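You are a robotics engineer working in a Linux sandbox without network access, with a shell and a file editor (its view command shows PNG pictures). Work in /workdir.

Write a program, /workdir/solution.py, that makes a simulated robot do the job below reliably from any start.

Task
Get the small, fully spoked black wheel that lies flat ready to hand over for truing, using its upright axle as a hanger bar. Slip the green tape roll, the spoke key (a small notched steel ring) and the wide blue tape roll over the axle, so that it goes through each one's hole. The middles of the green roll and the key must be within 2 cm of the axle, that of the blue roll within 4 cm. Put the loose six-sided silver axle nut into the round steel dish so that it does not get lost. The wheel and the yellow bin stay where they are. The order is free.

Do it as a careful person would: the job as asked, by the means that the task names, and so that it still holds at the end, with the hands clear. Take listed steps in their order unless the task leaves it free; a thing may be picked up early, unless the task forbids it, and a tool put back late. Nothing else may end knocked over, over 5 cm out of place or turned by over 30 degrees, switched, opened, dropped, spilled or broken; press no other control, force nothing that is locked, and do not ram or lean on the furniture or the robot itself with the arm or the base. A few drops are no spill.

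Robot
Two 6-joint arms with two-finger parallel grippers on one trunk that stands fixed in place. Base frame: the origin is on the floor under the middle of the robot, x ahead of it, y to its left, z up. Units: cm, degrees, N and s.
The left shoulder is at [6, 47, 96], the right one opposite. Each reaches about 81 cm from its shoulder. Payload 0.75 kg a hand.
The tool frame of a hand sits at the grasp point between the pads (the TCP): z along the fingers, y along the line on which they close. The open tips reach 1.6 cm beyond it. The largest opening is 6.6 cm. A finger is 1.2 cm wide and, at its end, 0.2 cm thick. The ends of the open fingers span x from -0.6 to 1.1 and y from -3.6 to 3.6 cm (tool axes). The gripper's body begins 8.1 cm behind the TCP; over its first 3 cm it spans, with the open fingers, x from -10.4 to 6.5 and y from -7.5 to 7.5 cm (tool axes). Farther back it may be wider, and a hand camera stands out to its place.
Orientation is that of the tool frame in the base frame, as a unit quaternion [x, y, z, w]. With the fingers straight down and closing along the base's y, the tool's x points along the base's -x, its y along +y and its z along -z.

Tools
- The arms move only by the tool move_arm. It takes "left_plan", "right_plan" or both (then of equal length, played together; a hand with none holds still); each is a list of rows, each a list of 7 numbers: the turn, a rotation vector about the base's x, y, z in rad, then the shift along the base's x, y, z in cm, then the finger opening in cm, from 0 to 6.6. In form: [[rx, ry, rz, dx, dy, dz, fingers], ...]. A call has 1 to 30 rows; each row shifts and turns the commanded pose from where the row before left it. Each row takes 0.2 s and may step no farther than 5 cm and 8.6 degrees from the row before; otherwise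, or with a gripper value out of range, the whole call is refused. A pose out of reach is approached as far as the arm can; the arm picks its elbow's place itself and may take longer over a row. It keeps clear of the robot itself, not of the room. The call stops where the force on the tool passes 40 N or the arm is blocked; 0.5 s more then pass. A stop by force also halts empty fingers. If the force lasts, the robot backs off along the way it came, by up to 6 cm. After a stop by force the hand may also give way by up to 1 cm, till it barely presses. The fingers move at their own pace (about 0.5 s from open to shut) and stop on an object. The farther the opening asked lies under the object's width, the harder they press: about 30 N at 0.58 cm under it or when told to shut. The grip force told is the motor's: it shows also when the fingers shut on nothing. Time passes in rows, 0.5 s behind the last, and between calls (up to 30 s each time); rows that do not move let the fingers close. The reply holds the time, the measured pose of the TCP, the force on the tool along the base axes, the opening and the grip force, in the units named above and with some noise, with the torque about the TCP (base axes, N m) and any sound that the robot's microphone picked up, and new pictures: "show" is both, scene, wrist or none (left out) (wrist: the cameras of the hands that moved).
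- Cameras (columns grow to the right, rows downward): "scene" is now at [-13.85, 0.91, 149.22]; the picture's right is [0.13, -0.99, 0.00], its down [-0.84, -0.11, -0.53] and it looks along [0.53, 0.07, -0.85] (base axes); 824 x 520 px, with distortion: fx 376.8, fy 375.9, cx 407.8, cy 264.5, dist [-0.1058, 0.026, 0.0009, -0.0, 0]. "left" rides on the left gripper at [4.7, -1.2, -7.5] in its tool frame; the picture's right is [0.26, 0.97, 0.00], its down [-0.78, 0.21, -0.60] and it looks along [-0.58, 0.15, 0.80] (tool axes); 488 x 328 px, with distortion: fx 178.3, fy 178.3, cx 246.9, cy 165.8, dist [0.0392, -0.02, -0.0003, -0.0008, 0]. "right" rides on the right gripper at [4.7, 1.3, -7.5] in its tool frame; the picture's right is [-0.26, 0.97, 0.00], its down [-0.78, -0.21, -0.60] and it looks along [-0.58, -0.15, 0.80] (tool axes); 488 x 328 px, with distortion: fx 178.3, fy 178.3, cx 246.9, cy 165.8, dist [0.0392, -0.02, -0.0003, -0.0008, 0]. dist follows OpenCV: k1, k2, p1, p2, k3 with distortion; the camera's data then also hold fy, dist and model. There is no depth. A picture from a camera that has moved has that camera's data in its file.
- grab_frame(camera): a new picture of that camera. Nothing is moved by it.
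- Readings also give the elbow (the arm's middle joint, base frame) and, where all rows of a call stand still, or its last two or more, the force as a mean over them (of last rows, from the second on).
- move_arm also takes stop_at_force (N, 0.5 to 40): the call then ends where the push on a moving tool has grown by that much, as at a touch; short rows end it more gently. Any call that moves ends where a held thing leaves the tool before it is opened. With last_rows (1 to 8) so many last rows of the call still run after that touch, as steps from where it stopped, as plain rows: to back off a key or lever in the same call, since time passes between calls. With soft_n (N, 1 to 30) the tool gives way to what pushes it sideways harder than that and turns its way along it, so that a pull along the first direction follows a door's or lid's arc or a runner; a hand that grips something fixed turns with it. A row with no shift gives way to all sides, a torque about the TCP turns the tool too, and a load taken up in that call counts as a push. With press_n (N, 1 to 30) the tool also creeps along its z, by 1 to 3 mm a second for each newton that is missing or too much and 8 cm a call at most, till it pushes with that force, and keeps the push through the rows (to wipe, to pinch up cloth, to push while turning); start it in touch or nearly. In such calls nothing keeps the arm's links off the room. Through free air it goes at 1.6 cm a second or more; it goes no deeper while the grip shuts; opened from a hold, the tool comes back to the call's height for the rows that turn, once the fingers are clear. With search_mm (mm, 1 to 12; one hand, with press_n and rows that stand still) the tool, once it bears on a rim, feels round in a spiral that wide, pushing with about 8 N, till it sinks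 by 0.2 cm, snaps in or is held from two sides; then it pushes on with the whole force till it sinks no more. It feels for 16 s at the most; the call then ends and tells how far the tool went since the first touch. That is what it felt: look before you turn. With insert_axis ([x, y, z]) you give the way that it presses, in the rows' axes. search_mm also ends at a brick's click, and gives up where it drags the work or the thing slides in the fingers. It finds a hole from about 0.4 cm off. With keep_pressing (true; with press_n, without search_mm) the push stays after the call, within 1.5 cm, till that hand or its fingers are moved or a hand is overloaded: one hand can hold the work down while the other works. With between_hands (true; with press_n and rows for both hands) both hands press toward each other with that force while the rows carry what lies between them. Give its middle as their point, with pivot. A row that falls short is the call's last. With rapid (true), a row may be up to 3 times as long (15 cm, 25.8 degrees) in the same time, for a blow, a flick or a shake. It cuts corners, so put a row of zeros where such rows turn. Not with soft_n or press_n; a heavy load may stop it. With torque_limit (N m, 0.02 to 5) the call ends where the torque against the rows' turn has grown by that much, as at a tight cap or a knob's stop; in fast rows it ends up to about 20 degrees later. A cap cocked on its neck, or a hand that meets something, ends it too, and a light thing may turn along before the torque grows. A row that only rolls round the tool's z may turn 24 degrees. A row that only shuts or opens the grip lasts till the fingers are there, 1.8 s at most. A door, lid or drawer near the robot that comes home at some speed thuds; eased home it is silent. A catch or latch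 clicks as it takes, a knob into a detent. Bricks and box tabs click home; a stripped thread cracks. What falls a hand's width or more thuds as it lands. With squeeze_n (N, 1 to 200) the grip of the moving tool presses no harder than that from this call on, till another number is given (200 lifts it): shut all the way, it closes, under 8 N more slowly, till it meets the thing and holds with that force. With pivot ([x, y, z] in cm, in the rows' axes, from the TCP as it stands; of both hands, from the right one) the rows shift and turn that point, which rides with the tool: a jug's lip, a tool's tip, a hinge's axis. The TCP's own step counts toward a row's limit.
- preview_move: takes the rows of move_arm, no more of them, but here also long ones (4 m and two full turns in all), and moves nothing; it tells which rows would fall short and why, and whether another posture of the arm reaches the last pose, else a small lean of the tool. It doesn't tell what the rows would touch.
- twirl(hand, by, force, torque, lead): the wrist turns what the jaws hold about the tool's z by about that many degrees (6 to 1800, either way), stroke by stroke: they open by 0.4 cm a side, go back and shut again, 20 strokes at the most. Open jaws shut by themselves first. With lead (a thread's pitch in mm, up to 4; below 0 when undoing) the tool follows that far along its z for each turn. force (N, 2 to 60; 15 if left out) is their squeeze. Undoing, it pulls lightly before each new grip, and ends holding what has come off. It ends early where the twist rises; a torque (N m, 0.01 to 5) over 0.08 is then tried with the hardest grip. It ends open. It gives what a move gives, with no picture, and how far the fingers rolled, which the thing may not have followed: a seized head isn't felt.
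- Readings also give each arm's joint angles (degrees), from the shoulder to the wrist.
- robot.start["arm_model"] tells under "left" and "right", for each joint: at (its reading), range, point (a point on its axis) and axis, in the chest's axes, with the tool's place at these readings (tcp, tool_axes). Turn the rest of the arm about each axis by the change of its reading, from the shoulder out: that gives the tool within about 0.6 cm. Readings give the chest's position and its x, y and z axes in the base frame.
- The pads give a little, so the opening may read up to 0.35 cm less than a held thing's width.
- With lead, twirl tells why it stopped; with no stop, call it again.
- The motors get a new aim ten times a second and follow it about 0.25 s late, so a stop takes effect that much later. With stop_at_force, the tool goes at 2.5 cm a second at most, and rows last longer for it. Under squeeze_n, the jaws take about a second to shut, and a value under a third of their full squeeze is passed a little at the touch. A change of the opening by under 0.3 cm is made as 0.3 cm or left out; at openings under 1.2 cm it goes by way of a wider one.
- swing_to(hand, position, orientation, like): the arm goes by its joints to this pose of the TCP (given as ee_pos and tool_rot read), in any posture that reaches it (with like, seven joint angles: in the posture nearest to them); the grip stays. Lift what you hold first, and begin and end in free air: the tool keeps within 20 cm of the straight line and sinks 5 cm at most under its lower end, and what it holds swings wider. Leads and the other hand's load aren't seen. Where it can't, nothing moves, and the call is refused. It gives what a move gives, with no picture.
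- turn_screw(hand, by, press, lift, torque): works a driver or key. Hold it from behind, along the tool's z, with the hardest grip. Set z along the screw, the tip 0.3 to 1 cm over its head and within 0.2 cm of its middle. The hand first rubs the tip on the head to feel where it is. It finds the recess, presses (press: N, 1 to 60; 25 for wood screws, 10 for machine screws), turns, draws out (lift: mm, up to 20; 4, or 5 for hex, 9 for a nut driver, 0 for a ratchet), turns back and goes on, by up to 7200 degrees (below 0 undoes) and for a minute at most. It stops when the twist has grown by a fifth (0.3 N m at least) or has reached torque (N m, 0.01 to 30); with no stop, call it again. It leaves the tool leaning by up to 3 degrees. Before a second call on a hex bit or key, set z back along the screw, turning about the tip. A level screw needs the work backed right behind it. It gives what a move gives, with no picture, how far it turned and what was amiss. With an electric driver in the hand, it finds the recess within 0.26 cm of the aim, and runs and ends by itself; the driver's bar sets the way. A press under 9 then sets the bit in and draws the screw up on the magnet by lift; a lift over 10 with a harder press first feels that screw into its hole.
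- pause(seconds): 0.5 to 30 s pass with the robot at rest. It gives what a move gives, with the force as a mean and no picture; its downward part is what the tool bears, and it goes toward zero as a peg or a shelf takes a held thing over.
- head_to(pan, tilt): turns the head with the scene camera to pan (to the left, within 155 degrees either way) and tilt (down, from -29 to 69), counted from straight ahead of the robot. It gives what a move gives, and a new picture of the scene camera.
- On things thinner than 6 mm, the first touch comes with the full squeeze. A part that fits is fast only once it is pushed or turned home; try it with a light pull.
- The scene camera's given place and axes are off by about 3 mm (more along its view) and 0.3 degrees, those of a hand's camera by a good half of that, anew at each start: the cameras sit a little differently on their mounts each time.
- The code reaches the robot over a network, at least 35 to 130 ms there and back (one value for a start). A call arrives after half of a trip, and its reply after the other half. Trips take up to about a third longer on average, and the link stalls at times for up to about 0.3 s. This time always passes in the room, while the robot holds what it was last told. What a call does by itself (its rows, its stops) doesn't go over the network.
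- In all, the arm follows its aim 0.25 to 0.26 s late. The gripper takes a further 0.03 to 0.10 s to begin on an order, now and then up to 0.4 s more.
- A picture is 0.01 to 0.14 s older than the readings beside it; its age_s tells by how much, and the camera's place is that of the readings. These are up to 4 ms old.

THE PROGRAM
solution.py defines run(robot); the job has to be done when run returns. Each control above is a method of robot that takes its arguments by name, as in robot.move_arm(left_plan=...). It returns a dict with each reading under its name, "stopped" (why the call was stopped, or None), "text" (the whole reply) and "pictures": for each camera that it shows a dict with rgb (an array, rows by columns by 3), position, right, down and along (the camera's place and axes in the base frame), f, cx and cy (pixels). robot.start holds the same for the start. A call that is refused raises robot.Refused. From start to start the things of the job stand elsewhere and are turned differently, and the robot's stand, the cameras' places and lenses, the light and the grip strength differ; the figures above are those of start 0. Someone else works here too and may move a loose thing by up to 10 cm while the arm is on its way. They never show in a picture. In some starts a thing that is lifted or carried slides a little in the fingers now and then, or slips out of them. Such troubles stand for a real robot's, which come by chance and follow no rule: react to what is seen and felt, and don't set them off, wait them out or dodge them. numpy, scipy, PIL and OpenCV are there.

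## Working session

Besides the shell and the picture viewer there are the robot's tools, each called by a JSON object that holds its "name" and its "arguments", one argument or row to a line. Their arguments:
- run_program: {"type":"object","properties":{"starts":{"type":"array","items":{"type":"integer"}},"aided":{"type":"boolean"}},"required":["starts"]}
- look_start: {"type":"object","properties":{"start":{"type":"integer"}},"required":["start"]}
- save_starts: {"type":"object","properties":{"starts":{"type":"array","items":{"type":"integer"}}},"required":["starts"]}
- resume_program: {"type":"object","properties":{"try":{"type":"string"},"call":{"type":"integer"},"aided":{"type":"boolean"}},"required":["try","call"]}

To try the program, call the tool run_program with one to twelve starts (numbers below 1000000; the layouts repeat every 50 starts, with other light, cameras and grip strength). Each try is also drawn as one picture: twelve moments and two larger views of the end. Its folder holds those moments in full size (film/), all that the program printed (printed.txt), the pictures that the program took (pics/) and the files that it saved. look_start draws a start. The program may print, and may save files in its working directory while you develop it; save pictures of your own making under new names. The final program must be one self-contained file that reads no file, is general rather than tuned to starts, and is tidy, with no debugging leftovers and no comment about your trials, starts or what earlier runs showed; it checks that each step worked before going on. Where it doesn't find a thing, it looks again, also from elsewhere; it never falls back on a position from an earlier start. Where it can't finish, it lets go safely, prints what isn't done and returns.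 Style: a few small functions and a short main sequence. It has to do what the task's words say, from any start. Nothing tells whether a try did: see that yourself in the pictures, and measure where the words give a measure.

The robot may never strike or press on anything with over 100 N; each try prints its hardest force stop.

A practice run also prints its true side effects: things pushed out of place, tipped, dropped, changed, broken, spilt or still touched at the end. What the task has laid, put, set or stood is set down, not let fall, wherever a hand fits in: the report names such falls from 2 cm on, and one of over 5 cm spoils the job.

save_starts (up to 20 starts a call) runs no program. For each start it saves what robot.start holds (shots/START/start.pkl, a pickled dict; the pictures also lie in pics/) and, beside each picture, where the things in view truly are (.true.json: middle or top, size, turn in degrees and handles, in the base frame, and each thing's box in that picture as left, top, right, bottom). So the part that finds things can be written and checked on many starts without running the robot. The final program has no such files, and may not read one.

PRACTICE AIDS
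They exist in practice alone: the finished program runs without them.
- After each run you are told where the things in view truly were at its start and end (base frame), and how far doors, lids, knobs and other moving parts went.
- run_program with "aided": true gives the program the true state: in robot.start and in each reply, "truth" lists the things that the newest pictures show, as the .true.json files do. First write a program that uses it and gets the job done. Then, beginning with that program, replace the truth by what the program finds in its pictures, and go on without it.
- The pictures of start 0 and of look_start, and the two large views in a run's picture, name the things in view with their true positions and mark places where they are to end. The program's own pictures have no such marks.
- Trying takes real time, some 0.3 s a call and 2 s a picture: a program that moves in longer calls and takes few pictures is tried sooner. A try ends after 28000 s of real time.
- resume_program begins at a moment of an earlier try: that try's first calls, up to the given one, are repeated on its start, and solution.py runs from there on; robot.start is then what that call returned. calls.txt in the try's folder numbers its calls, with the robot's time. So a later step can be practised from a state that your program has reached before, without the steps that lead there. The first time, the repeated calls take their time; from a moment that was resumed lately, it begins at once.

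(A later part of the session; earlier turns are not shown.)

{"name": "run_program", "arguments": {
  "starts": [39,50,51,52,53,54,55,56,57,58,59,62],
  "aided": true
}}

```text
start 39: the program ran to its end; ended at 222 s after 138 calls; force stops 0; side effects: none; picture: runs/024_start39/film.png
truly, at the start (base frame, cm): front axle nut middle [38.4, 31.7, 78.4], turned 77.0 degrees; steel parts dish middle [46.8, 45.0, 80.1], turned -93.0 degrees; insulating tape middle [40.6, -23.8, 78.9], turned -159.0 degrees; small laced wheel middle [50.0, -5.0, 92.8], turned -90.0 degrees; spoke key middle [50.0, -36.7, 78.4], turned -144.0 degrees; masking tape middle [48.3, -51.0, 79.2], turned 99.0 degrees; parts bin middle [50.0, -5.0, 84.2], turned -90.0 degrees
truly, at the end (base frame, cm): front axle nut middle [47.5, 44.2, 79.8], turned 59.0 degrees; steel parts dish middle [46.8, 45.0, 80.1], turned -93.0 degrees; insulating tape middle [50.2, -4.8, 97.9], turned -157.0 degrees; small laced wheel middle [50.0, -5.0, 92.8], turned -90.0 degrees; spoke key middle [50.4, -4.6, 99.3], turned -134.0 degrees; masking tape middle [50.2, -4.9, 96.9], turned 109.0 degrees; reflector bag middle [68.3, -41.4, 81.1], turned -90.0 degrees; spanner middle [48.0, -70.0, 78.4], turned -8.0 degrees
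done: the blue tape roll is on the axle
done: the green tape roll is on the axle
done: the spoke key is on the axle
done: the right hand is clear
done: the nut is in the dish
done: the dish is in its place
done: the left hand is clear

start 50: the program ran to its end; ended at 283 s after 168 calls; force stops 0; side effects: none; picture: runs/024_start50/film.png
truly, at the start (base frame, cm): front axle nut middle [60.5, 26.3, 78.4], turned -144.0 degrees; steel parts dish middle [50.9, 40.3, 80.1], turned -53.0 degrees; insulating tape middle [51.0, -24.6, 78.9], turned 44.0 degrees; small laced wheel middle [50.0, 0.0, 92.8], turned -90.0 degrees; spoke key middle [59.1, -40.0, 78.4], turned -95.0 degrees; masking tape middle [42.5, -41.8, 79.2], turned -28.0 degrees; parts bin middle [50.0, 0.0, 84.2], turned -90.0 degrees
truly, at the end (base frame, cm): front axle nut middle [51.8, 38.7, 79.8], turned -178.0 degrees; steel parts dish middle [50.9, 40.3, 80.1], turned -53.0 degrees; insulating tape middle [50.1, 0.3, 97.7], turned 43.0 degrees; small laced wheel middle [50.0, 0.0, 92.8], turned -90.0 degrees; spoke key middle [50.2, 0.5, 99.2], turned -81.0 degrees; masking tape middle [50.0, 0.3, 96.9], turned -17.0 degrees; reflector bag middle [68.2, -36.4, 81.1], turned -90.0 degrees; spanner middle [48.0, -65.0, 78.4], turned -8.0 degrees
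again: right arm stopped: stopped in row 5 (right hand): the held thing left the tool; the commanded pose is now the measured one
done: the blue tape roll is on the axle
done: the green tape roll is on the axle
done: the spoke key is on the axle
done: the right hand is clear
done: the nut is in the dish
done: the dish is in its place
done: the left hand is clear

start 51: the program ran to its end; ended at 237 s after 142 calls; force stops 0; side effects: none; picture: runs/024_start51/film.png
truly, at the start (base frame, cm): front axle nut middle [45.8, 26.8, 78.4], turned 92.0 degrees; steel parts dish middle [37.2, 46.9, 80.1], turned 76.0 degrees; insulating tape middle [48.3, -41.8, 78.9], turned -12.0 degrees; small laced wheel middle [45.0, -5.0, 92.8], turned -90.0 degrees; spoke key middle [47.3, -26.8, 78.4], turned -75.0 degrees; masking tape middle [45.0, -52.3, 79.2], turned -90.0 degrees; parts bin middle [45.0, -5.0, 84.2], turned -90.0 degrees
truly, at the end (base frame, cm): front axle nut middle [38.0, 45.1, 79.8], turned 118.0 degrees; steel parts dish middle [37.2, 46.9, 80.1], turned 76.0 degrees; insulating tape middle [45.3, -4.8, 97.8], turned -1.0 degrees; small laced wheel middle [45.0, -5.0, 92.8], turned -90.0 degrees; spoke key middle [45.4, -4.6, 99.2], turned -98.0 degrees; masking tape middle [45.0, -4.8, 96.9], turned -64.0 degrees; reflector bag middle [63.2, -41.4, 81.1], turned -90.0 degrees; spanner middle [43.0, -70.0, 78.4], turned -8.0 degrees
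done: the blue tape roll is on the axle
done: the green tape roll is on the axle
done: the spoke key is on the axle
done: the right hand is clear
done: the nut is in the dish
done: the dish is in its place
done: the left hand is clear

start 52: the program ran to its end; ended at 238 s after 142 calls; force stops 0; side effects: none; picture: runs/024_start52/film.png
truly, at the start (base frame, cm): front axle nut middle [60.3, 43.9, 78.4], turned 148.0 degrees; steel parts dish middle [44.7, 41.0, 80.1], turned 56.0 degrees; insulating tape middle [43.8, -18.6, 78.9], turned 162.0 degrees; small laced wheel middle [50.0, -5.0, 92.8], turned -90.0 degrees; spoke key middle [56.9, -26.1, 78.4], turned -43.0 degrees; masking tape middle [46.0, -41.7, 79.2], turned -106.0 degrees; parts bin middle [50.0, -5.0, 84.2], turned -90.0 degrees
truly, at the end (base frame, cm): front axle nut middle [45.5, 39.4, 79.8], turned 119.0 degrees; steel parts dish middle [44.7, 41.0, 80.1], turned 56.0 degrees; insulating tape middle [50.1, -4.7, 97.8], turned 160.0 degrees; small laced wheel middle [50.0, -5.0, 92.8], turned -90.0 degrees; spoke key middle [50.1, -4.5, 99.2], turned -46.0 degrees; masking tape middle [49.9, -4.9, 96.9], turned -94.0 degrees; reflector bag middle [68.2, -41.4, 81.1], turned -90.0 degrees; spanner middle [48.0, -70.0, 78.4], turned -8.0 degrees
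done: the blue tape roll is on the axle
done: the green tape roll is on the axle
done: the spoke key is on the axle
done: the right hand is clear
done: the nut is in the dish
done: the dish is in its place
done: the left hand is clear

start 53: the program ran to its end; ended at 222 s after 132 calls; force stops 0; side effects: none; picture: runs/024_start53/film.png
truly, at the start (base frame, cm): front axle nut middle [53.4, 11.3, 78.4], turned -70.0 degrees; steel parts dish middle [39.1, 36.5, 80.1], turned -41.0 degrees; insulating tape middle [34.9, -47.4, 78.9], turned 111.0 degrees; small laced wheel middle [45.0, -10.0, 92.8], turned -90.0 degrees; spoke key middle [42.1, -38.3, 78.4], turned -159.0 degrees; masking tape middle [45.0, -60.3, 79.2], turned -90.0 degrees; parts bin middle [45.0, -10.0, 84.2], turned -90.0 degrees
truly, at the end (base frame, cm): front axle nut middle [39.8, 34.9, 79.8], turned -65.0 degrees; steel parts dish middle [39.1, 36.5, 80.1], turned -41.0 degrees; insulating tape middle [45.0, -9.9, 98.0], turned 123.0 degrees; small laced wheel middle [45.0, -10.0, 92.8], turned -90.0 degrees; spoke key middle [45.0, -9.6, 99.3], turned -148.0 degrees; masking tape middle [45.2, -9.5, 96.9], turned -49.0 degrees; reflector bag middle [63.2, -46.4, 81.1], turned -90.0 degrees; spanner middle [43.0, -75.0, 78.4], turned -8.0 degrees
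done: the blue tape roll is on the axle
done: the green tape roll is on the axle
done: the spoke key is on the axle
done: the right hand is clear
done: the nut is in the dish
done: the dish is in its place
done: the left hand is clear

start 54: the program ran to its end; ended at 219 s after 137 calls; force stops 0; side effects: none; picture: runs/024_start54/film.png
truly, at the start (base frame, cm): front axle nut middle [53.8, 20.1, 78.4], turned 125.0 degrees; steel parts dish middle [48.6, 48.3, 80.1], turned 100.0 degrees; insulating tape middle [40.9, -25.0, 78.9], turned 11.0 degrees; small laced wheel middle [50.0, -5.0, 92.8], turned -90.0 degrees; spoke key middle [56.1, -25.9, 78.4], turned -132.0 degrees; masking tape middle [53.8, -38.3, 79.2], turned 171.0 degrees; parts bin middle [50.0, -5.0, 84.2], turned -90.0 degrees
truly, at the end (base frame, cm): front axle nut middle [49.8, 47.2, 79.8], turned 118.0 degrees; steel parts dish middle [48.6, 48.3, 80.1], turned 100.0 degrees; insulating tape middle [50.1, -4.7, 97.8], turned 9.0 degrees; small laced wheel middle [50.0, -5.0, 92.8], turned -90.0 degrees; spoke key middle [50.2, -4.5, 99.2], turned -148.0 degrees; masking tape middle [49.8, -4.8, 96.9], turned 179.0 degrees; reflector bag middle [68.2, -41.4, 81.1], turned -90.0 degrees; spanner middle [48.0, -70.0, 78.4], turned -8.0 degrees
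done: the blue tape roll is on the axle
done: the green tape roll is on the axle
done: the spoke key is on the axle
done: the right hand is clear
done: the nut is in the dish
done: the dish is in its place
done: the left hand is clear

start 55: the program ran to its end; ended at 247 s after 152 calls; force stops 1, the hardest at 40 N; side effects: none; picture: runs/024_start55/film.png
truly, at the start (base frame, cm): front axle nut middle [45.4, 15.5, 78.4], turned -135.0 degrees; steel parts dish middle [35.1, 39.2, 80.1], turned -14.0 degrees; insulating tape middle [34.0, -36.7, 78.9], turned -80.0 degrees; small laced wheel middle [40.0, -5.0, 92.8], turned -90.0 degrees; spoke key middle [46.1, -26.5, 78.4], turned 41.0 degrees; masking tape middle [35.0, -49.6, 79.2], turned -10.0 degrees; parts bin middle [40.0, -5.0, 84.2], turned -90.0 degrees
truly, at the end (base frame, cm): front axle nut middle [35.8, 37.5, 79.8], turned -103.0 degrees; steel parts dish middle [35.1, 39.2, 80.1], turned -14.0 degrees; insulating tape middle [40.1, -4.7, 97.7], turned -80.0 degrees; small laced wheel middle [40.0, -5.0, 92.8], turned -90.0 degrees; spoke key middle [40.0, -4.5, 99.2], turned 33.0 degrees; masking tape middle [40.2, -5.0, 96.9], turned 8.0 degrees; reflector bag middle [58.2, -41.4, 81.1], turned -90.0 degrees; spanner middle [38.0, -70.0, 78.4], turned -8.0 degrees
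again: the blue tape roll is not where it was
again: right arm stopped: stopped in row 1 (right hand): the force on the tool passed its limit at 40 N (the readings are from after the stop); the commanded pose is now the measured one
done: the blue tape roll is on the axle
done: the green tape roll is on the axle
done: the spoke key is on the axle
done: the right hand is clear
done: the nut is in the dish
done: the dish is in its place
done: the left hand is clear

start 56: the program ran to its end; ended at 240 s after 145 calls; force stops 0; side effects: none; picture: runs/024_start56/film.png
truly, at the start (base frame, cm): front axle nut middle [59.1, 47.0, 78.4], turned 165.0 degrees; steel parts dish middle [44.8, 57.4, 80.1], turned -33.0 degrees; insulating tape middle [49.7, -23.3, 78.9], turned -33.0 degrees; small laced wheel middle [50.0, -5.0, 92.8], turned -90.0 degrees; spoke key middle [59.5, -23.9, 78.4], turned 33.0 degrees; masking tape middle [45.7, -46.2, 79.2], turned 25.0 degrees; parts bin middle [50.0, -5.0, 84.2], turned -90.0 degrees
truly, at the end (base frame, cm): front axle nut middle [45.8, 56.3, 79.8], turned 139.0 degrees; steel parts dish middle [44.8, 57.4, 80.1], turned -33.0 degrees; insulating tape middle [50.1, -4.7, 97.8], turned -24.0 degrees; small laced wheel middle [50.0, -5.0, 92.8], turned -90.0 degrees; spoke key middle [50.1, -4.5, 99.2], turned 44.0 degrees; masking tape middle [50.3, -4.5, 96.9], turned 39.0 degrees; reflector bag middle [68.3, -41.4, 81.1], turned -90.0 degrees; spanner middle [48.0, -70.0, 78.4], turned -8.0 degrees
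done: the blue tape roll is on the axle
done: the green tape roll is on the axle
done: the spoke key is on the axle
done: the right hand is clear
done: the nut is in the dish
done: the dish is in its place
done: the left hand is clear

start 57: the program ran to its end; ended at 246 s after 148 calls; force stops 0; side effects: none; picture: runs/024_start57/film.png
truly, at the start (base frame, cm): front axle nut middle [54.7, 49.2, 78.4], turned -178.0 degrees; steel parts dish middle [43.7, 68.7, 80.1], turned 104.0 degrees; insulating tape middle [36.0, -15.8, 78.9], turned -141.0 degrees; small laced wheel middle [45.0, 0.0, 92.8], turned -90.0 degrees; spoke key middle [52.4, -17.4, 78.4], turned 42.0 degrees; masking tape middle [40.6, -31.7, 79.2], turned 38.0 degrees; parts bin middle [45.0, 0.0, 84.2], turned -90.0 degrees
truly, at the end (base frame, cm): front axle nut middle [44.5, 67.3, 79.8], turned 149.0 degrees; steel parts dish middle [43.7, 68.7, 80.1], turned 104.0 degrees; insulating tape middle [44.6, 0.0, 97.8], turned -143.0 degrees; small laced wheel middle [45.0, 0.0, 92.8], turned -90.0 degrees; spoke key middle [44.4, 0.0, 99.2], turned 58.0 degrees; masking tape middle [44.6, -0.1, 96.9], turned 56.0 degrees; reflector bag middle [63.2, -36.4, 81.1], turned -90.0 degrees; spanner middle [43.0, -65.0, 78.4], turned -8.0 degrees
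done: the blue tape roll is on the axle
done: the green tape roll is on the axle
done: the spoke key is on the axle
done: the right hand is clear
done: the nut is in the dish
done: the dish is in its place
done: the left hand is clear

start 58: the program ran to its end; ended at 4175 s after 2325 calls; force stops 2, the hardest at 61 N; side effects: spoke key was dropped, not set down; spoke key was let fall 13 cm into its place; picture: runs/024_start58/film.png
truly, at the start (base frame, cm): front axle nut middle [54.6, 39.9, 78.4], turned 105.0 degrees; steel parts dish middle [36.6, 47.4, 80.1], turned -101.0 degrees; insulating tape middle [45.0, -24.4, 78.9], turned -51.0 degrees; small laced wheel middle [45.0, -10.0, 92.8], turned -90.0 degrees; spoke key middle [42.0, -33.9, 78.4], turned 88.0 degrees; masking tape middle [37.3, -51.7, 79.2], turned 21.0 degrees; parts bin middle [45.0, -10.0, 84.2], turned -90.0 degrees
truly, at the end (base frame, cm): front axle nut middle [37.5, 45.7, 79.8], turned 61.0 degrees; steel parts dish middle [36.6, 47.4, 80.1], turned -101.0 degrees; insulating tape middle [45.3, -9.7, 97.8], turned -88.0 degrees; small laced wheel middle [45.0, -10.0, 92.8], turned -90.0 degrees; spoke key middle [38.5, -40.2, 80.0], turned -143.0 degrees; masking tape middle [40.0, -46.2, 79.2], turned 21.0 degrees; reflector bag middle [63.2, -46.4, 81.1], turned -90.0 degrees; spanner middle [43.0, -75.0, 78.4], turned -8.0 degrees
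rm stopped: stopped in row 5 (right hand): the force on the tool passed its limit at 41 N (the readings are from after the stop); the commanded pose is now the measured one
again: the green tape roll is not seen on the axle
again: the green tape roll is not in sight
again: the green tape roll is not in sight
again: the green tape roll is not in sight
again: the green tape roll is not in sight
again: the green tape roll is not in sight
again: the green tape roll is not in sight
again: the spoke key sat badly in the fingers
again: right arm stopped: stopped in row 1 (right hand): the force on the tool passed its limit at 61 N (the readings are from after the stop); the commanded pose is now the measured one
again: the spoke key sat badly in the fingers
again: the spoke key sat badly in the fingers
again: right arm stopped: stopped in row 4 (right hand): the held thing left the tool; the commanded pose is now the measured one
again: the spoke key sat badly in the fingers
again: the spoke key sat badly in the fingers
again: right arm stopped: stopped in row 5 (right hand): the held thing left the tool; the commanded pose is now the measured one
again: the blue tape roll is not where it was
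again: the blue tape roll is not in sight
again: the blue tape roll is not in sight
again: the blue tape roll is not in sight
again: the blue tape roll is not in sight
again: the blue tape roll is not where it was
again: the blue tape roll is not where it was
again: the blue tape roll is not where it was
again: the green tape roll is not in sight
again: the green tape roll is not in sight
again: the green tape roll is not in sight
again: the green tape roll is not in sight
again: the green tape roll is not in sight
again: the green tape roll is not in sight
again: the green tape roll is not in sight
again: the green tape roll is not in sight
again: the spoke key sat badly in the fingers
again: right arm stopped: stopped in row 9 (right hand): the held thing left the tool; the commanded pose is now the measured one
again: the spoke key is not in sight
again: the spoke key is not in sight
again: the spoke key is not in sight
again: the spoke key is not in sight
again: the spoke key is not in sight
again: the spoke key is not in sight
NOT DONE: the blue tape roll is on the axle
NOT DONE: the green tape roll is on the axle
NOT DONE: the spoke key is on the axle
done: the right hand is clear
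done: the nut is in the dish
done: the dish is in its place
done: the left hand is clear

start 59: the program ran to its end; ended at 235 s after 140 calls; force stops 0; side effects: none; picture: runs/024_start59/film.png
truly, at the start (base frame, cm): front axle nut middle [44.4, 31.5, 78.4], turned 142.0 degrees; steel parts dish middle [42.2, 52.4, 80.1], turned 120.0 degrees; insulating tape middle [32.9, -27.4, 78.9], turned 24.0 degrees; small laced wheel middle [45.0, -10.0, 92.8], turned -90.0 degrees; spoke key middle [51.0, -22.8, 78.4], turned -39.0 degrees; masking tape middle [43.1, -49.9, 79.2], turned 144.0 degrees; parts bin middle [45.0, -10.0, 84.2], turned -90.0 degrees
truly, at the end (base frame, cm): front axle nut middle [42.8, 50.7, 79.8], turned 146.0 degrees; steel parts dish middle [42.2, 52.4, 80.1], turned 120.0 degrees; insulating tape middle [44.7, -10.3, 97.7], turned 32.0 degrees; small laced wheel middle [45.0, -10.0, 92.8], turned -90.0 degrees; spoke key middle [44.5, -10.3, 99.2], turned -36.0 degrees; masking tape middle [44.8, -9.9, 96.9], turned 158.0 degrees; reflector bag middle [63.3, -46.4, 81.1], turned -90.0 degrees; spanner middle [43.0, -75.0, 78.4], turned -8.0 degrees
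done: the blue tape roll is on the axle
done: the green tape roll is on the axle
done: the spoke key is on the axle
done: the right hand is clear
done: the nut is in the dish
done: the dish is in its place
done: the left hand is clear

start 62: the program ran to its end; ended at 288 s after 173 calls; force stops 0; side effects: none; picture: runs/024_start62/film.png
truly, at the start (base frame, cm): front axle nut middle [33.0, 34.2, 78.4], turned 116.0 degrees; steel parts dish middle [40.3, 54.1, 80.1], turned 161.0 degrees; insulating tape middle [35.3, -22.4, 78.9], turned 69.0 degrees; small laced wheel middle [40.0, -5.0, 92.8], turned -90.0 degrees; spoke key middle [46.8, -25.0, 78.4], turned 179.0 degrees; masking tape middle [32.6, -45.7, 79.2], turned -66.0 degrees; parts bin middle [40.0, -5.0, 84.2], turned -90.0 degrees
truly, at the end (base frame, cm): front axle nut middle [40.7, 52.9, 79.8], turned 120.0 degrees; steel parts dish middle [40.3, 54.1, 80.1], turned 161.0 degrees; insulating tape middle [40.6, -4.9, 97.8], turned 65.0 degrees; small laced wheel middle [40.0, -5.0, 92.8], turned -90.0 degrees; spoke key middle [40.5, -4.8, 99.3], turned 160.0 degrees; masking tape middle [40.2, -4.8, 96.9], turned -45.0 degrees; reflector bag middle [58.3, -41.4, 81.1], turned -90.0 degrees; spanner middle [38.0, -70.0, 78.4], turned -8.0 degrees
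again: the blue tape roll is not where it was
again: right arm stopped: stopped in row 4 (right hand): the held thing left the tool; the commanded pose is now the measured one
done: the blue tape roll is on the axle
done: the green tape roll is on the axle
done: the spoke key is on the axle
done: the right hand is clear
done: the nut is in the dish
done: the dish is in its place
done: the left hand is clear
```

```bash
cd /workdir; wc -l src/*; head -c 9000 runs/024_start58/dbg.txt
```

```text
  181 src/10_arm.py
  218 src/20_view.py
  103 src/30_find.py
  113 src/40_hand.py
  112 src/50_room.py
  320 src/60_job.py
 1047 total
  look 0 r t=15 tcp-W [ -2.04 -37.94  96.94] w 6.61 F 7 matched 0 rim False
       true W [ 45. -10.] {'green': ([0.0, -14.4, 78.9], 0, -51.0), 'key': ([-3.0, -23.9, 78.4], 0, 88.0), 'blue': ([-7.7, -41.7, 79.2], 0, 21.0)}
       sees {'green': [2.4, -11.4, 79.9]}
  look 1 r t=22 tcp-W [ -3.88 -10.86 103.73] w 6.61 F 14 matched 0 rim True
       true W [ 45. -10.] {'green': ([0.0, -14.4, 78.9], 0, -51.0), 'key': ([-3.0, -23.9, 78.4], 0, 88.0), 'blue': ([-7.7, -41.7, 79.2], 0, 21.0)}
       sees {'green': [0.0, -14.2, 79.9], 'blue': [-7.1, -39.3, 80.5]}
  look 2 r t=28 tcp-W [ -5.58 -28.58  90.12] w 6.61 F 7 matched 1 rim False
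       true W [ 45. -10.] {'green': ([0.0, -14.4, 78.9], 0, -51.0), 'key': ([-3.0, -23.9, 78.4], 0, 88.0), 'blue': ([-7.7, -41.7, 79.2], 0, 21.0)}
       sees {'green': [-0.1, -14.6, 79.9], 'key': [-3.2, -23.8, 78.9]}
plan blue tape roll [60.  37.  -4.6] 3.17
  look 3 r t=34 tcp-W [ -3.21 -41.07  86.11] w 6.61 F 7 matched 0 rim False
       true W [ 45. -10.] {'green': ([0.0, -14.4, 78.9], 0, -51.0), 'key': ([-3.0, -23.9, 78.4], 0, 88.0), 'blue': ([-7.7, -41.7, 79.2], 0, 21.0)}
       sees {'blue': [-7.6, -41.0, 80.5]}
again: the blue tape roll is not where it was
plan blue tape roll [60.  37.   4.6] 4.09
  look 4 r t=38 tcp-W [-11.37 -38.66  86.08] w 6.61 F 14 matched 0 rim False
       true W [ 45. -10.] {'green': ([0.0, -14.4, 78.9], 0, -51.0), 'key': ([-3.0, -23.9, 78.4], 0, 88.0), 'blue': ([-7.7, -41.7, 79.2], 0, 21.0)}
       sees {}
  look 5 r t=41 tcp-W [-11.49 -38.69  84.44] w 3.99 F 7 matched 0 rim False
       true W [ 45. -10.] {'green': ([0.0, -14.4, 78.9], 0, -51.0), 'key': ([-3.0, -23.9, 78.4], 0, 88.0), 'blue': ([-7.7, -41.7, 79.2], 0, 21.0)}
       sees {}
  look 6 r t=44 tcp-W [-11.5  -38.57  82.95] w 3.99 F 8 matched 0 rim False
       true W [ 45. -10.] {'green': ([0.0, -14.4, 78.9], 0, -51.0), 'key': ([-3.0, -23.9, 78.4], 0, 88.0), 'blue': ([-7.7, -41.7, 79.2], 0, 21.0)}
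       sees {}
again: the blue tape roll is not where it was
  look 7 r t=49 tcp-W [ -2.2  -37.26  96.91] w 6.61 F 14 matched 0 rim False
       true W [ 45. -10.] {'green': ([0.0, -14.4, 78.9], 0, -51.0), 'key': ([-3.0, -23.9, 78.4], 0, 88.0), 'blue': ([-7.7, -41.7, 79.2], 0, 21.0)}
       sees {'green': [0.4, -14.0, 79.9]}
  look 8 r t=55 tcp-W [ -3.96 -11.35 105.2 ] w 6.61 F 15 matched 0 rim True
       true W [ 45. -10.] {'green': ([0.0, -14.4, 78.9], 0, -51.0), 'key': ([-3.0, -23.9, 78.4], 0, 88.0), 'blue': ([-7.7, -41.7, 79.2], 0, 21.0)}
       sees {'green': [-0.0, -14.1, 79.9]}
  look 9 r t=61 tcp-W [ -5.21 -28.71  90.04] w 6.61 F 7 matched 0 rim False
       true W [ 45. -10.] {'green': ([0.0, -14.4, 78.9], 0, -51.0), 'key': ([-3.0, -23.9, 78.4], 0, 88.0), 'blue': ([-7.7, -41.7, 79.2], 0, 21.0)}
       sees {'green': [-0.2, -14.6, 79.9], 'key': [-3.2, -23.9, 78.9]}
  look 10 r t=66 tcp-W [  5.01 -45.64  92.66] w 6.61 F 17 matched 1 rim False
       true W [ 45. -10.] {'green': ([0.0, -14.4, 78.9], 0, -51.0), 'key': ([-3.0, -23.9, 78.4], 0, 88.0), 'blue': ([-7.7, -41.7, 79.2], 0, 21.0)}
       sees {'key': [-3.1, -23.7, 78.9]}
  look 11 r t=72 tcp-W [  8.24 -25.83  89.78] w 6.61 F 8 matched 0 rim False
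       true W [ 45. -10.] {'green': ([0.0, -14.4, 78.9], 0, -51.0), 'key': ([-3.0, -23.9, 78.4], 0, 88.0), 'blue': ([-7.7, -41.7, 79.2], 0, 21.0)}
       sees {'green': [-0.1, -14.4, 79.9]}
  look 12 r t=78 tcp-W [ -4.87 -53.79  92.94] w 6.61 F 16 matched 0 rim False
       true W [ 45. -10.] {'green': ([0.0, -14.4, 78.9], 0, -51.0), 'key': ([-3.0, -23.9, 78.4], 0, 88.0), 'blue': ([-7.7, -41.7, 79.2], 0, 21.0)}
       sees {}
  look 13 r t=84 tcp-W [-12.74 -24.33  90.25] w 6.61 F 7 matched 1 rim False
       true W [ 45. -10.] {'green': ([0.0, -14.4, 78.9], 0, -51.0), 'key': ([-3.0, -23.9, 78.4], 0, 88.0), 'blue': ([-7.7, -41.7, 79.2], 0, 21.0)}
       sees {'green': [-0.1, -14.3, 79.9]}
  look 14 r t=91 tcp-W [  9.1  -58.87  92.77] w 6.61 F 21 matched 0 rim False
       true W [ 45. -10.] {'green': ([0.0, -14.4, 78.9], 0, -51.0), 'key': ([-3.0, -23.9, 78.4], 0, 88.0), 'blue': ([-7.7, -41.7, 79.2], 0, 21.0)}
       sees {'green': [0.3, -14.6, 79.9]}
  look 15 r t=98 tcp-W [  3.44 -12.21  99.03] w 6.61 F 14 matched 0 rim False
       true W [ 45. -10.] {'green': ([0.0, -14.4, 78.9], 0, -51.0), 'key': ([-3.0, -23.9, 78.4], 0, 88.0), 'blue': ([-7.7, -41.7, 79.2], 0, 21.0)}
       sees {'green': [-0.1, -14.1, 79.9]}
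  look 16 r t=101 tcp-W [ -4.06 -22.36  98.89] w 6.61 F 16 matched 0 rim False
       true W [ 45. -10.] {'green': ([0.0, -14.4, 78.9], 0, -51.0), 'key': ([-3.0, -23.9, 78.4], 0, 88.0), 'blue': ([-7.7, -41.7, 79.2], 0, 21.0)}
       sees {'green': [-0.1, -14.1, 79.9]}
  look 17 r t=108 tcp-W [ -8.15 -58.23  92.92] w 6.61 F 7 matched 0 rim False
       true W [ 45. -10.] {'green': ([0.0, -14.4, 78.9], 0, -51.0), 'key': ([-3.0, -23.9, 78.4], 0, 88.0), 'blue': ([-7.7, -41.7, 79.2], 0, 21.0)}
       sees {}
  look 18 r t=115 tcp-W [ -6.11 -13.28  98.98] w 6.61 F 13 matched 1 rim False
       true W [ 45. -10.] {'green': ([0.0, -14.4, 78.9], 0, -51.0), 'key': ([-3.0, -23.9, 78.4], 0, 88.0), 'blue': ([-7.7, -41.7, 79.2], 0, 21.0)}
       sees {'green': [-0.1, -14.5, 79.9]}
  look 19 r t=120 tcp-W [  8.85 -28.85  92.86] w 6.61 F 7 matched 0 rim False
       true W [ 45. -10.] {'green': ([0.0, -14.4, 78.9], 0, -51.0), 'key': ([-3.0, -23.9, 78.4], 0, 88.0), 'blue': ([-7.7, -41.7, 79.2], 0, 21.0)}
       sees {'green': [0.2, -14.5, 79.9]}
again: the blue tape roll is not in sight
  look 20 r t=124 tcp-W [ -2.2  -37.38  97.18] w 6.61 F 12 matched 0 rim False
       true W [ 45. -10.] {'green': ([0.0, -14.4, 78.9], 0, -51.0), 'key': ([-3.0, -23.9, 78.4], 0, 88.0), 'blue': ([-7.7, -41.7, 79.2], 0, 21.0)}
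       sees {'green': [0.2, -14.6, 79.9]}
  look 21 r t=130 tcp-W [ -4.19 -10.68 105.2 ] w 6.61 F 14 matched 1 rim True
       true W [ 45. -10.] {'green': ([0.0, -14.4, 78.9], 0, -51.0), 'key': ([-3.0, -23.9, 78.4], 0, 88.0), 'blue': ([-7.7, -41.7, 79.2], 0, 21.0)}
       sees {'green': [0.0, -14.1, 79.9]}
  look 22 r t=136 tcp-W [ -5.36 -28.86  89.98] w 6.61 F 7 matched 1 rim False
       true W [ 45. -10.] {'green': ([0.0, -14.4, 78.9], 0, -51.0), 'key': ([-3.0, -23.9, 78.4], 0, 88.0), 'blue': ([-7.7, -41.7, 79.2], 0, 21.0)}
       sees {'green': [-0.3, -14.5, 79.9], 'key': [-3.2, -23.7, 78.9]}
  look 23 r t=141 tcp-W [  6.22 -45.07  92.82] w 6.61 F 18 matched 0 rim False
       true W [ 45. -10.] {'green': ([0.0, -14.4, 78.9], 0, -51.0), 'key': ([-3.0, -23.9, 78.4], 0, 88.0), 'blue': ([-7.7, -41.7, 79.2], 0, 21.0)}
       sees {}
  look 24 r t=146 tcp-W [  8.2  -25.75  89.98] w 6.61 F 5 matched 0 rim False
       true W [ 45. -10.] {'green': ([0.0, -14.4, 78.9], 0, -51.0), 'key': ([-3.0, -23.9, 78.4], 0, 88.0), 'blue': ([-7.7, -41.7, 79.2], 0, 21.0)}
       sees {'green': [0.1, -14.3, 79.9]}
  look 25 r t=152 tcp-W [ -4.94 -53.99  93.  ] w 6.61 F 13 matched 0 rim False
       true W [ 45. -10.] {'green': ([0.0, -14.4, 78.9], 0, -51.0), 'key': ([-3.0, -23.9, 78.4], 0, 88.0), 'blue': ([-7.7, -41.7, 79.2], 0, 21.0)}
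       sees {}
  look 26 r t=158 tcp-W [-12.6  -24.11  90.18] w 6.61 F 7 matched 1 rim False
       true W [ 45. -10.] {'green': ([0.0, -14.4, 78.9], 0, -51.0), 'key': ([-3.0, -23.9, 78.4], 0, 88.0), 'blue': ([-7.7, -41.7, 79.2], 0, 21.0)}
       sees {'green': [-0.1, -14.3, 79.9]}
  look 27 r t=164 tcp-W [  9.16 -59.08  93.15] w 6.61 F 20 matched 0 rim False
       true W [ 45. -10.] {'green': ([0.0, -14.4, 78.9], 0, -51.0), 'key': ([-3.0, -23.9, 78.4], 0, 88.0), 'blue': ([-7.7, -41.7, 79.2], 0, 21.0)}
       sees {'green': [0.5, -15.1, 79.9]}
  look 28 r t=171 tcp-W [  3.67 -12.26  99.31] w 6.61 F 14 matched 0 rim False
       true W [ 45. -10.] {'green': ([0.0, -14.4, 78.9], 0, -51.0), 'key': ([-3.0, -23.9, 78.4], 0, 88.0), 'blue': ([-7.7, -41.7, 79.2], 0, 21.0)}
       sees {'green': [0.1, -14.0, 79.9]}
  look 29 r t=174 tcp-W [ -3.93 -21.97  99.26] w 6.61 F 15 matched 0 rim False
       true W [ 45. -10.] {'green': ([0.0, -14.4, 78.9], 0, -51.0), 'key': ([-3.0, -23.9, 78.4], 0, 88.0), 'blue': ([-7.7, -41.7, 79.2], 0, 21.0)}
       sees {'green': [-0.0, -14.1, 79.9]}
  look 30 r t=181 tcp-W [ -8.33 -58.56  93.13] w 6.61 F 7 matched 0 rim False
       true W [ 45. -10.] {'green': ([0.0, -14.4, 78.9], 0, -51.0), 'key': ([-3.0, -23.9, 78.4], 0, 88.0), 'blue': ([-7.7, -41.7, 79.2], 0, 21.0)}
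       sees {}
  look 31 r t=188 tcp-W [ -6.19 -13.35  98.9 ] w 6.61 F 13 matched 1 rim False
       true W [ 45. -10.] {'green': ([0.0, -14.4, 78.9], 0, -51.0), 'key': ([-3.0, -23.9, 78.4], 0, 88.0), 'blue': ([-7.7, -41.7, 79.2], 0, 21.0)}
       sees {'green': [-0.1, -14.3, 79.9]}
  look 32 r t=193 tcp-W [  8.44 -28.69  92.91] w 6.61 F 7 matched 0 rim False
       true W [ 45. -10.] {'green': ([0.0, -14.4, 78.9], 0, -51.0), 'key': ([-3.0, -23.9, 78.4], 0, 88.0), 'blue': ([-7.7, -41.7, 79.2], 0, 21.0)}
       sees {'green': [0.2, -14.5, 79.9]}
again: the blue tape roll is not in sight
  look 33 r t=198 tcp-W [ -2.1  
```

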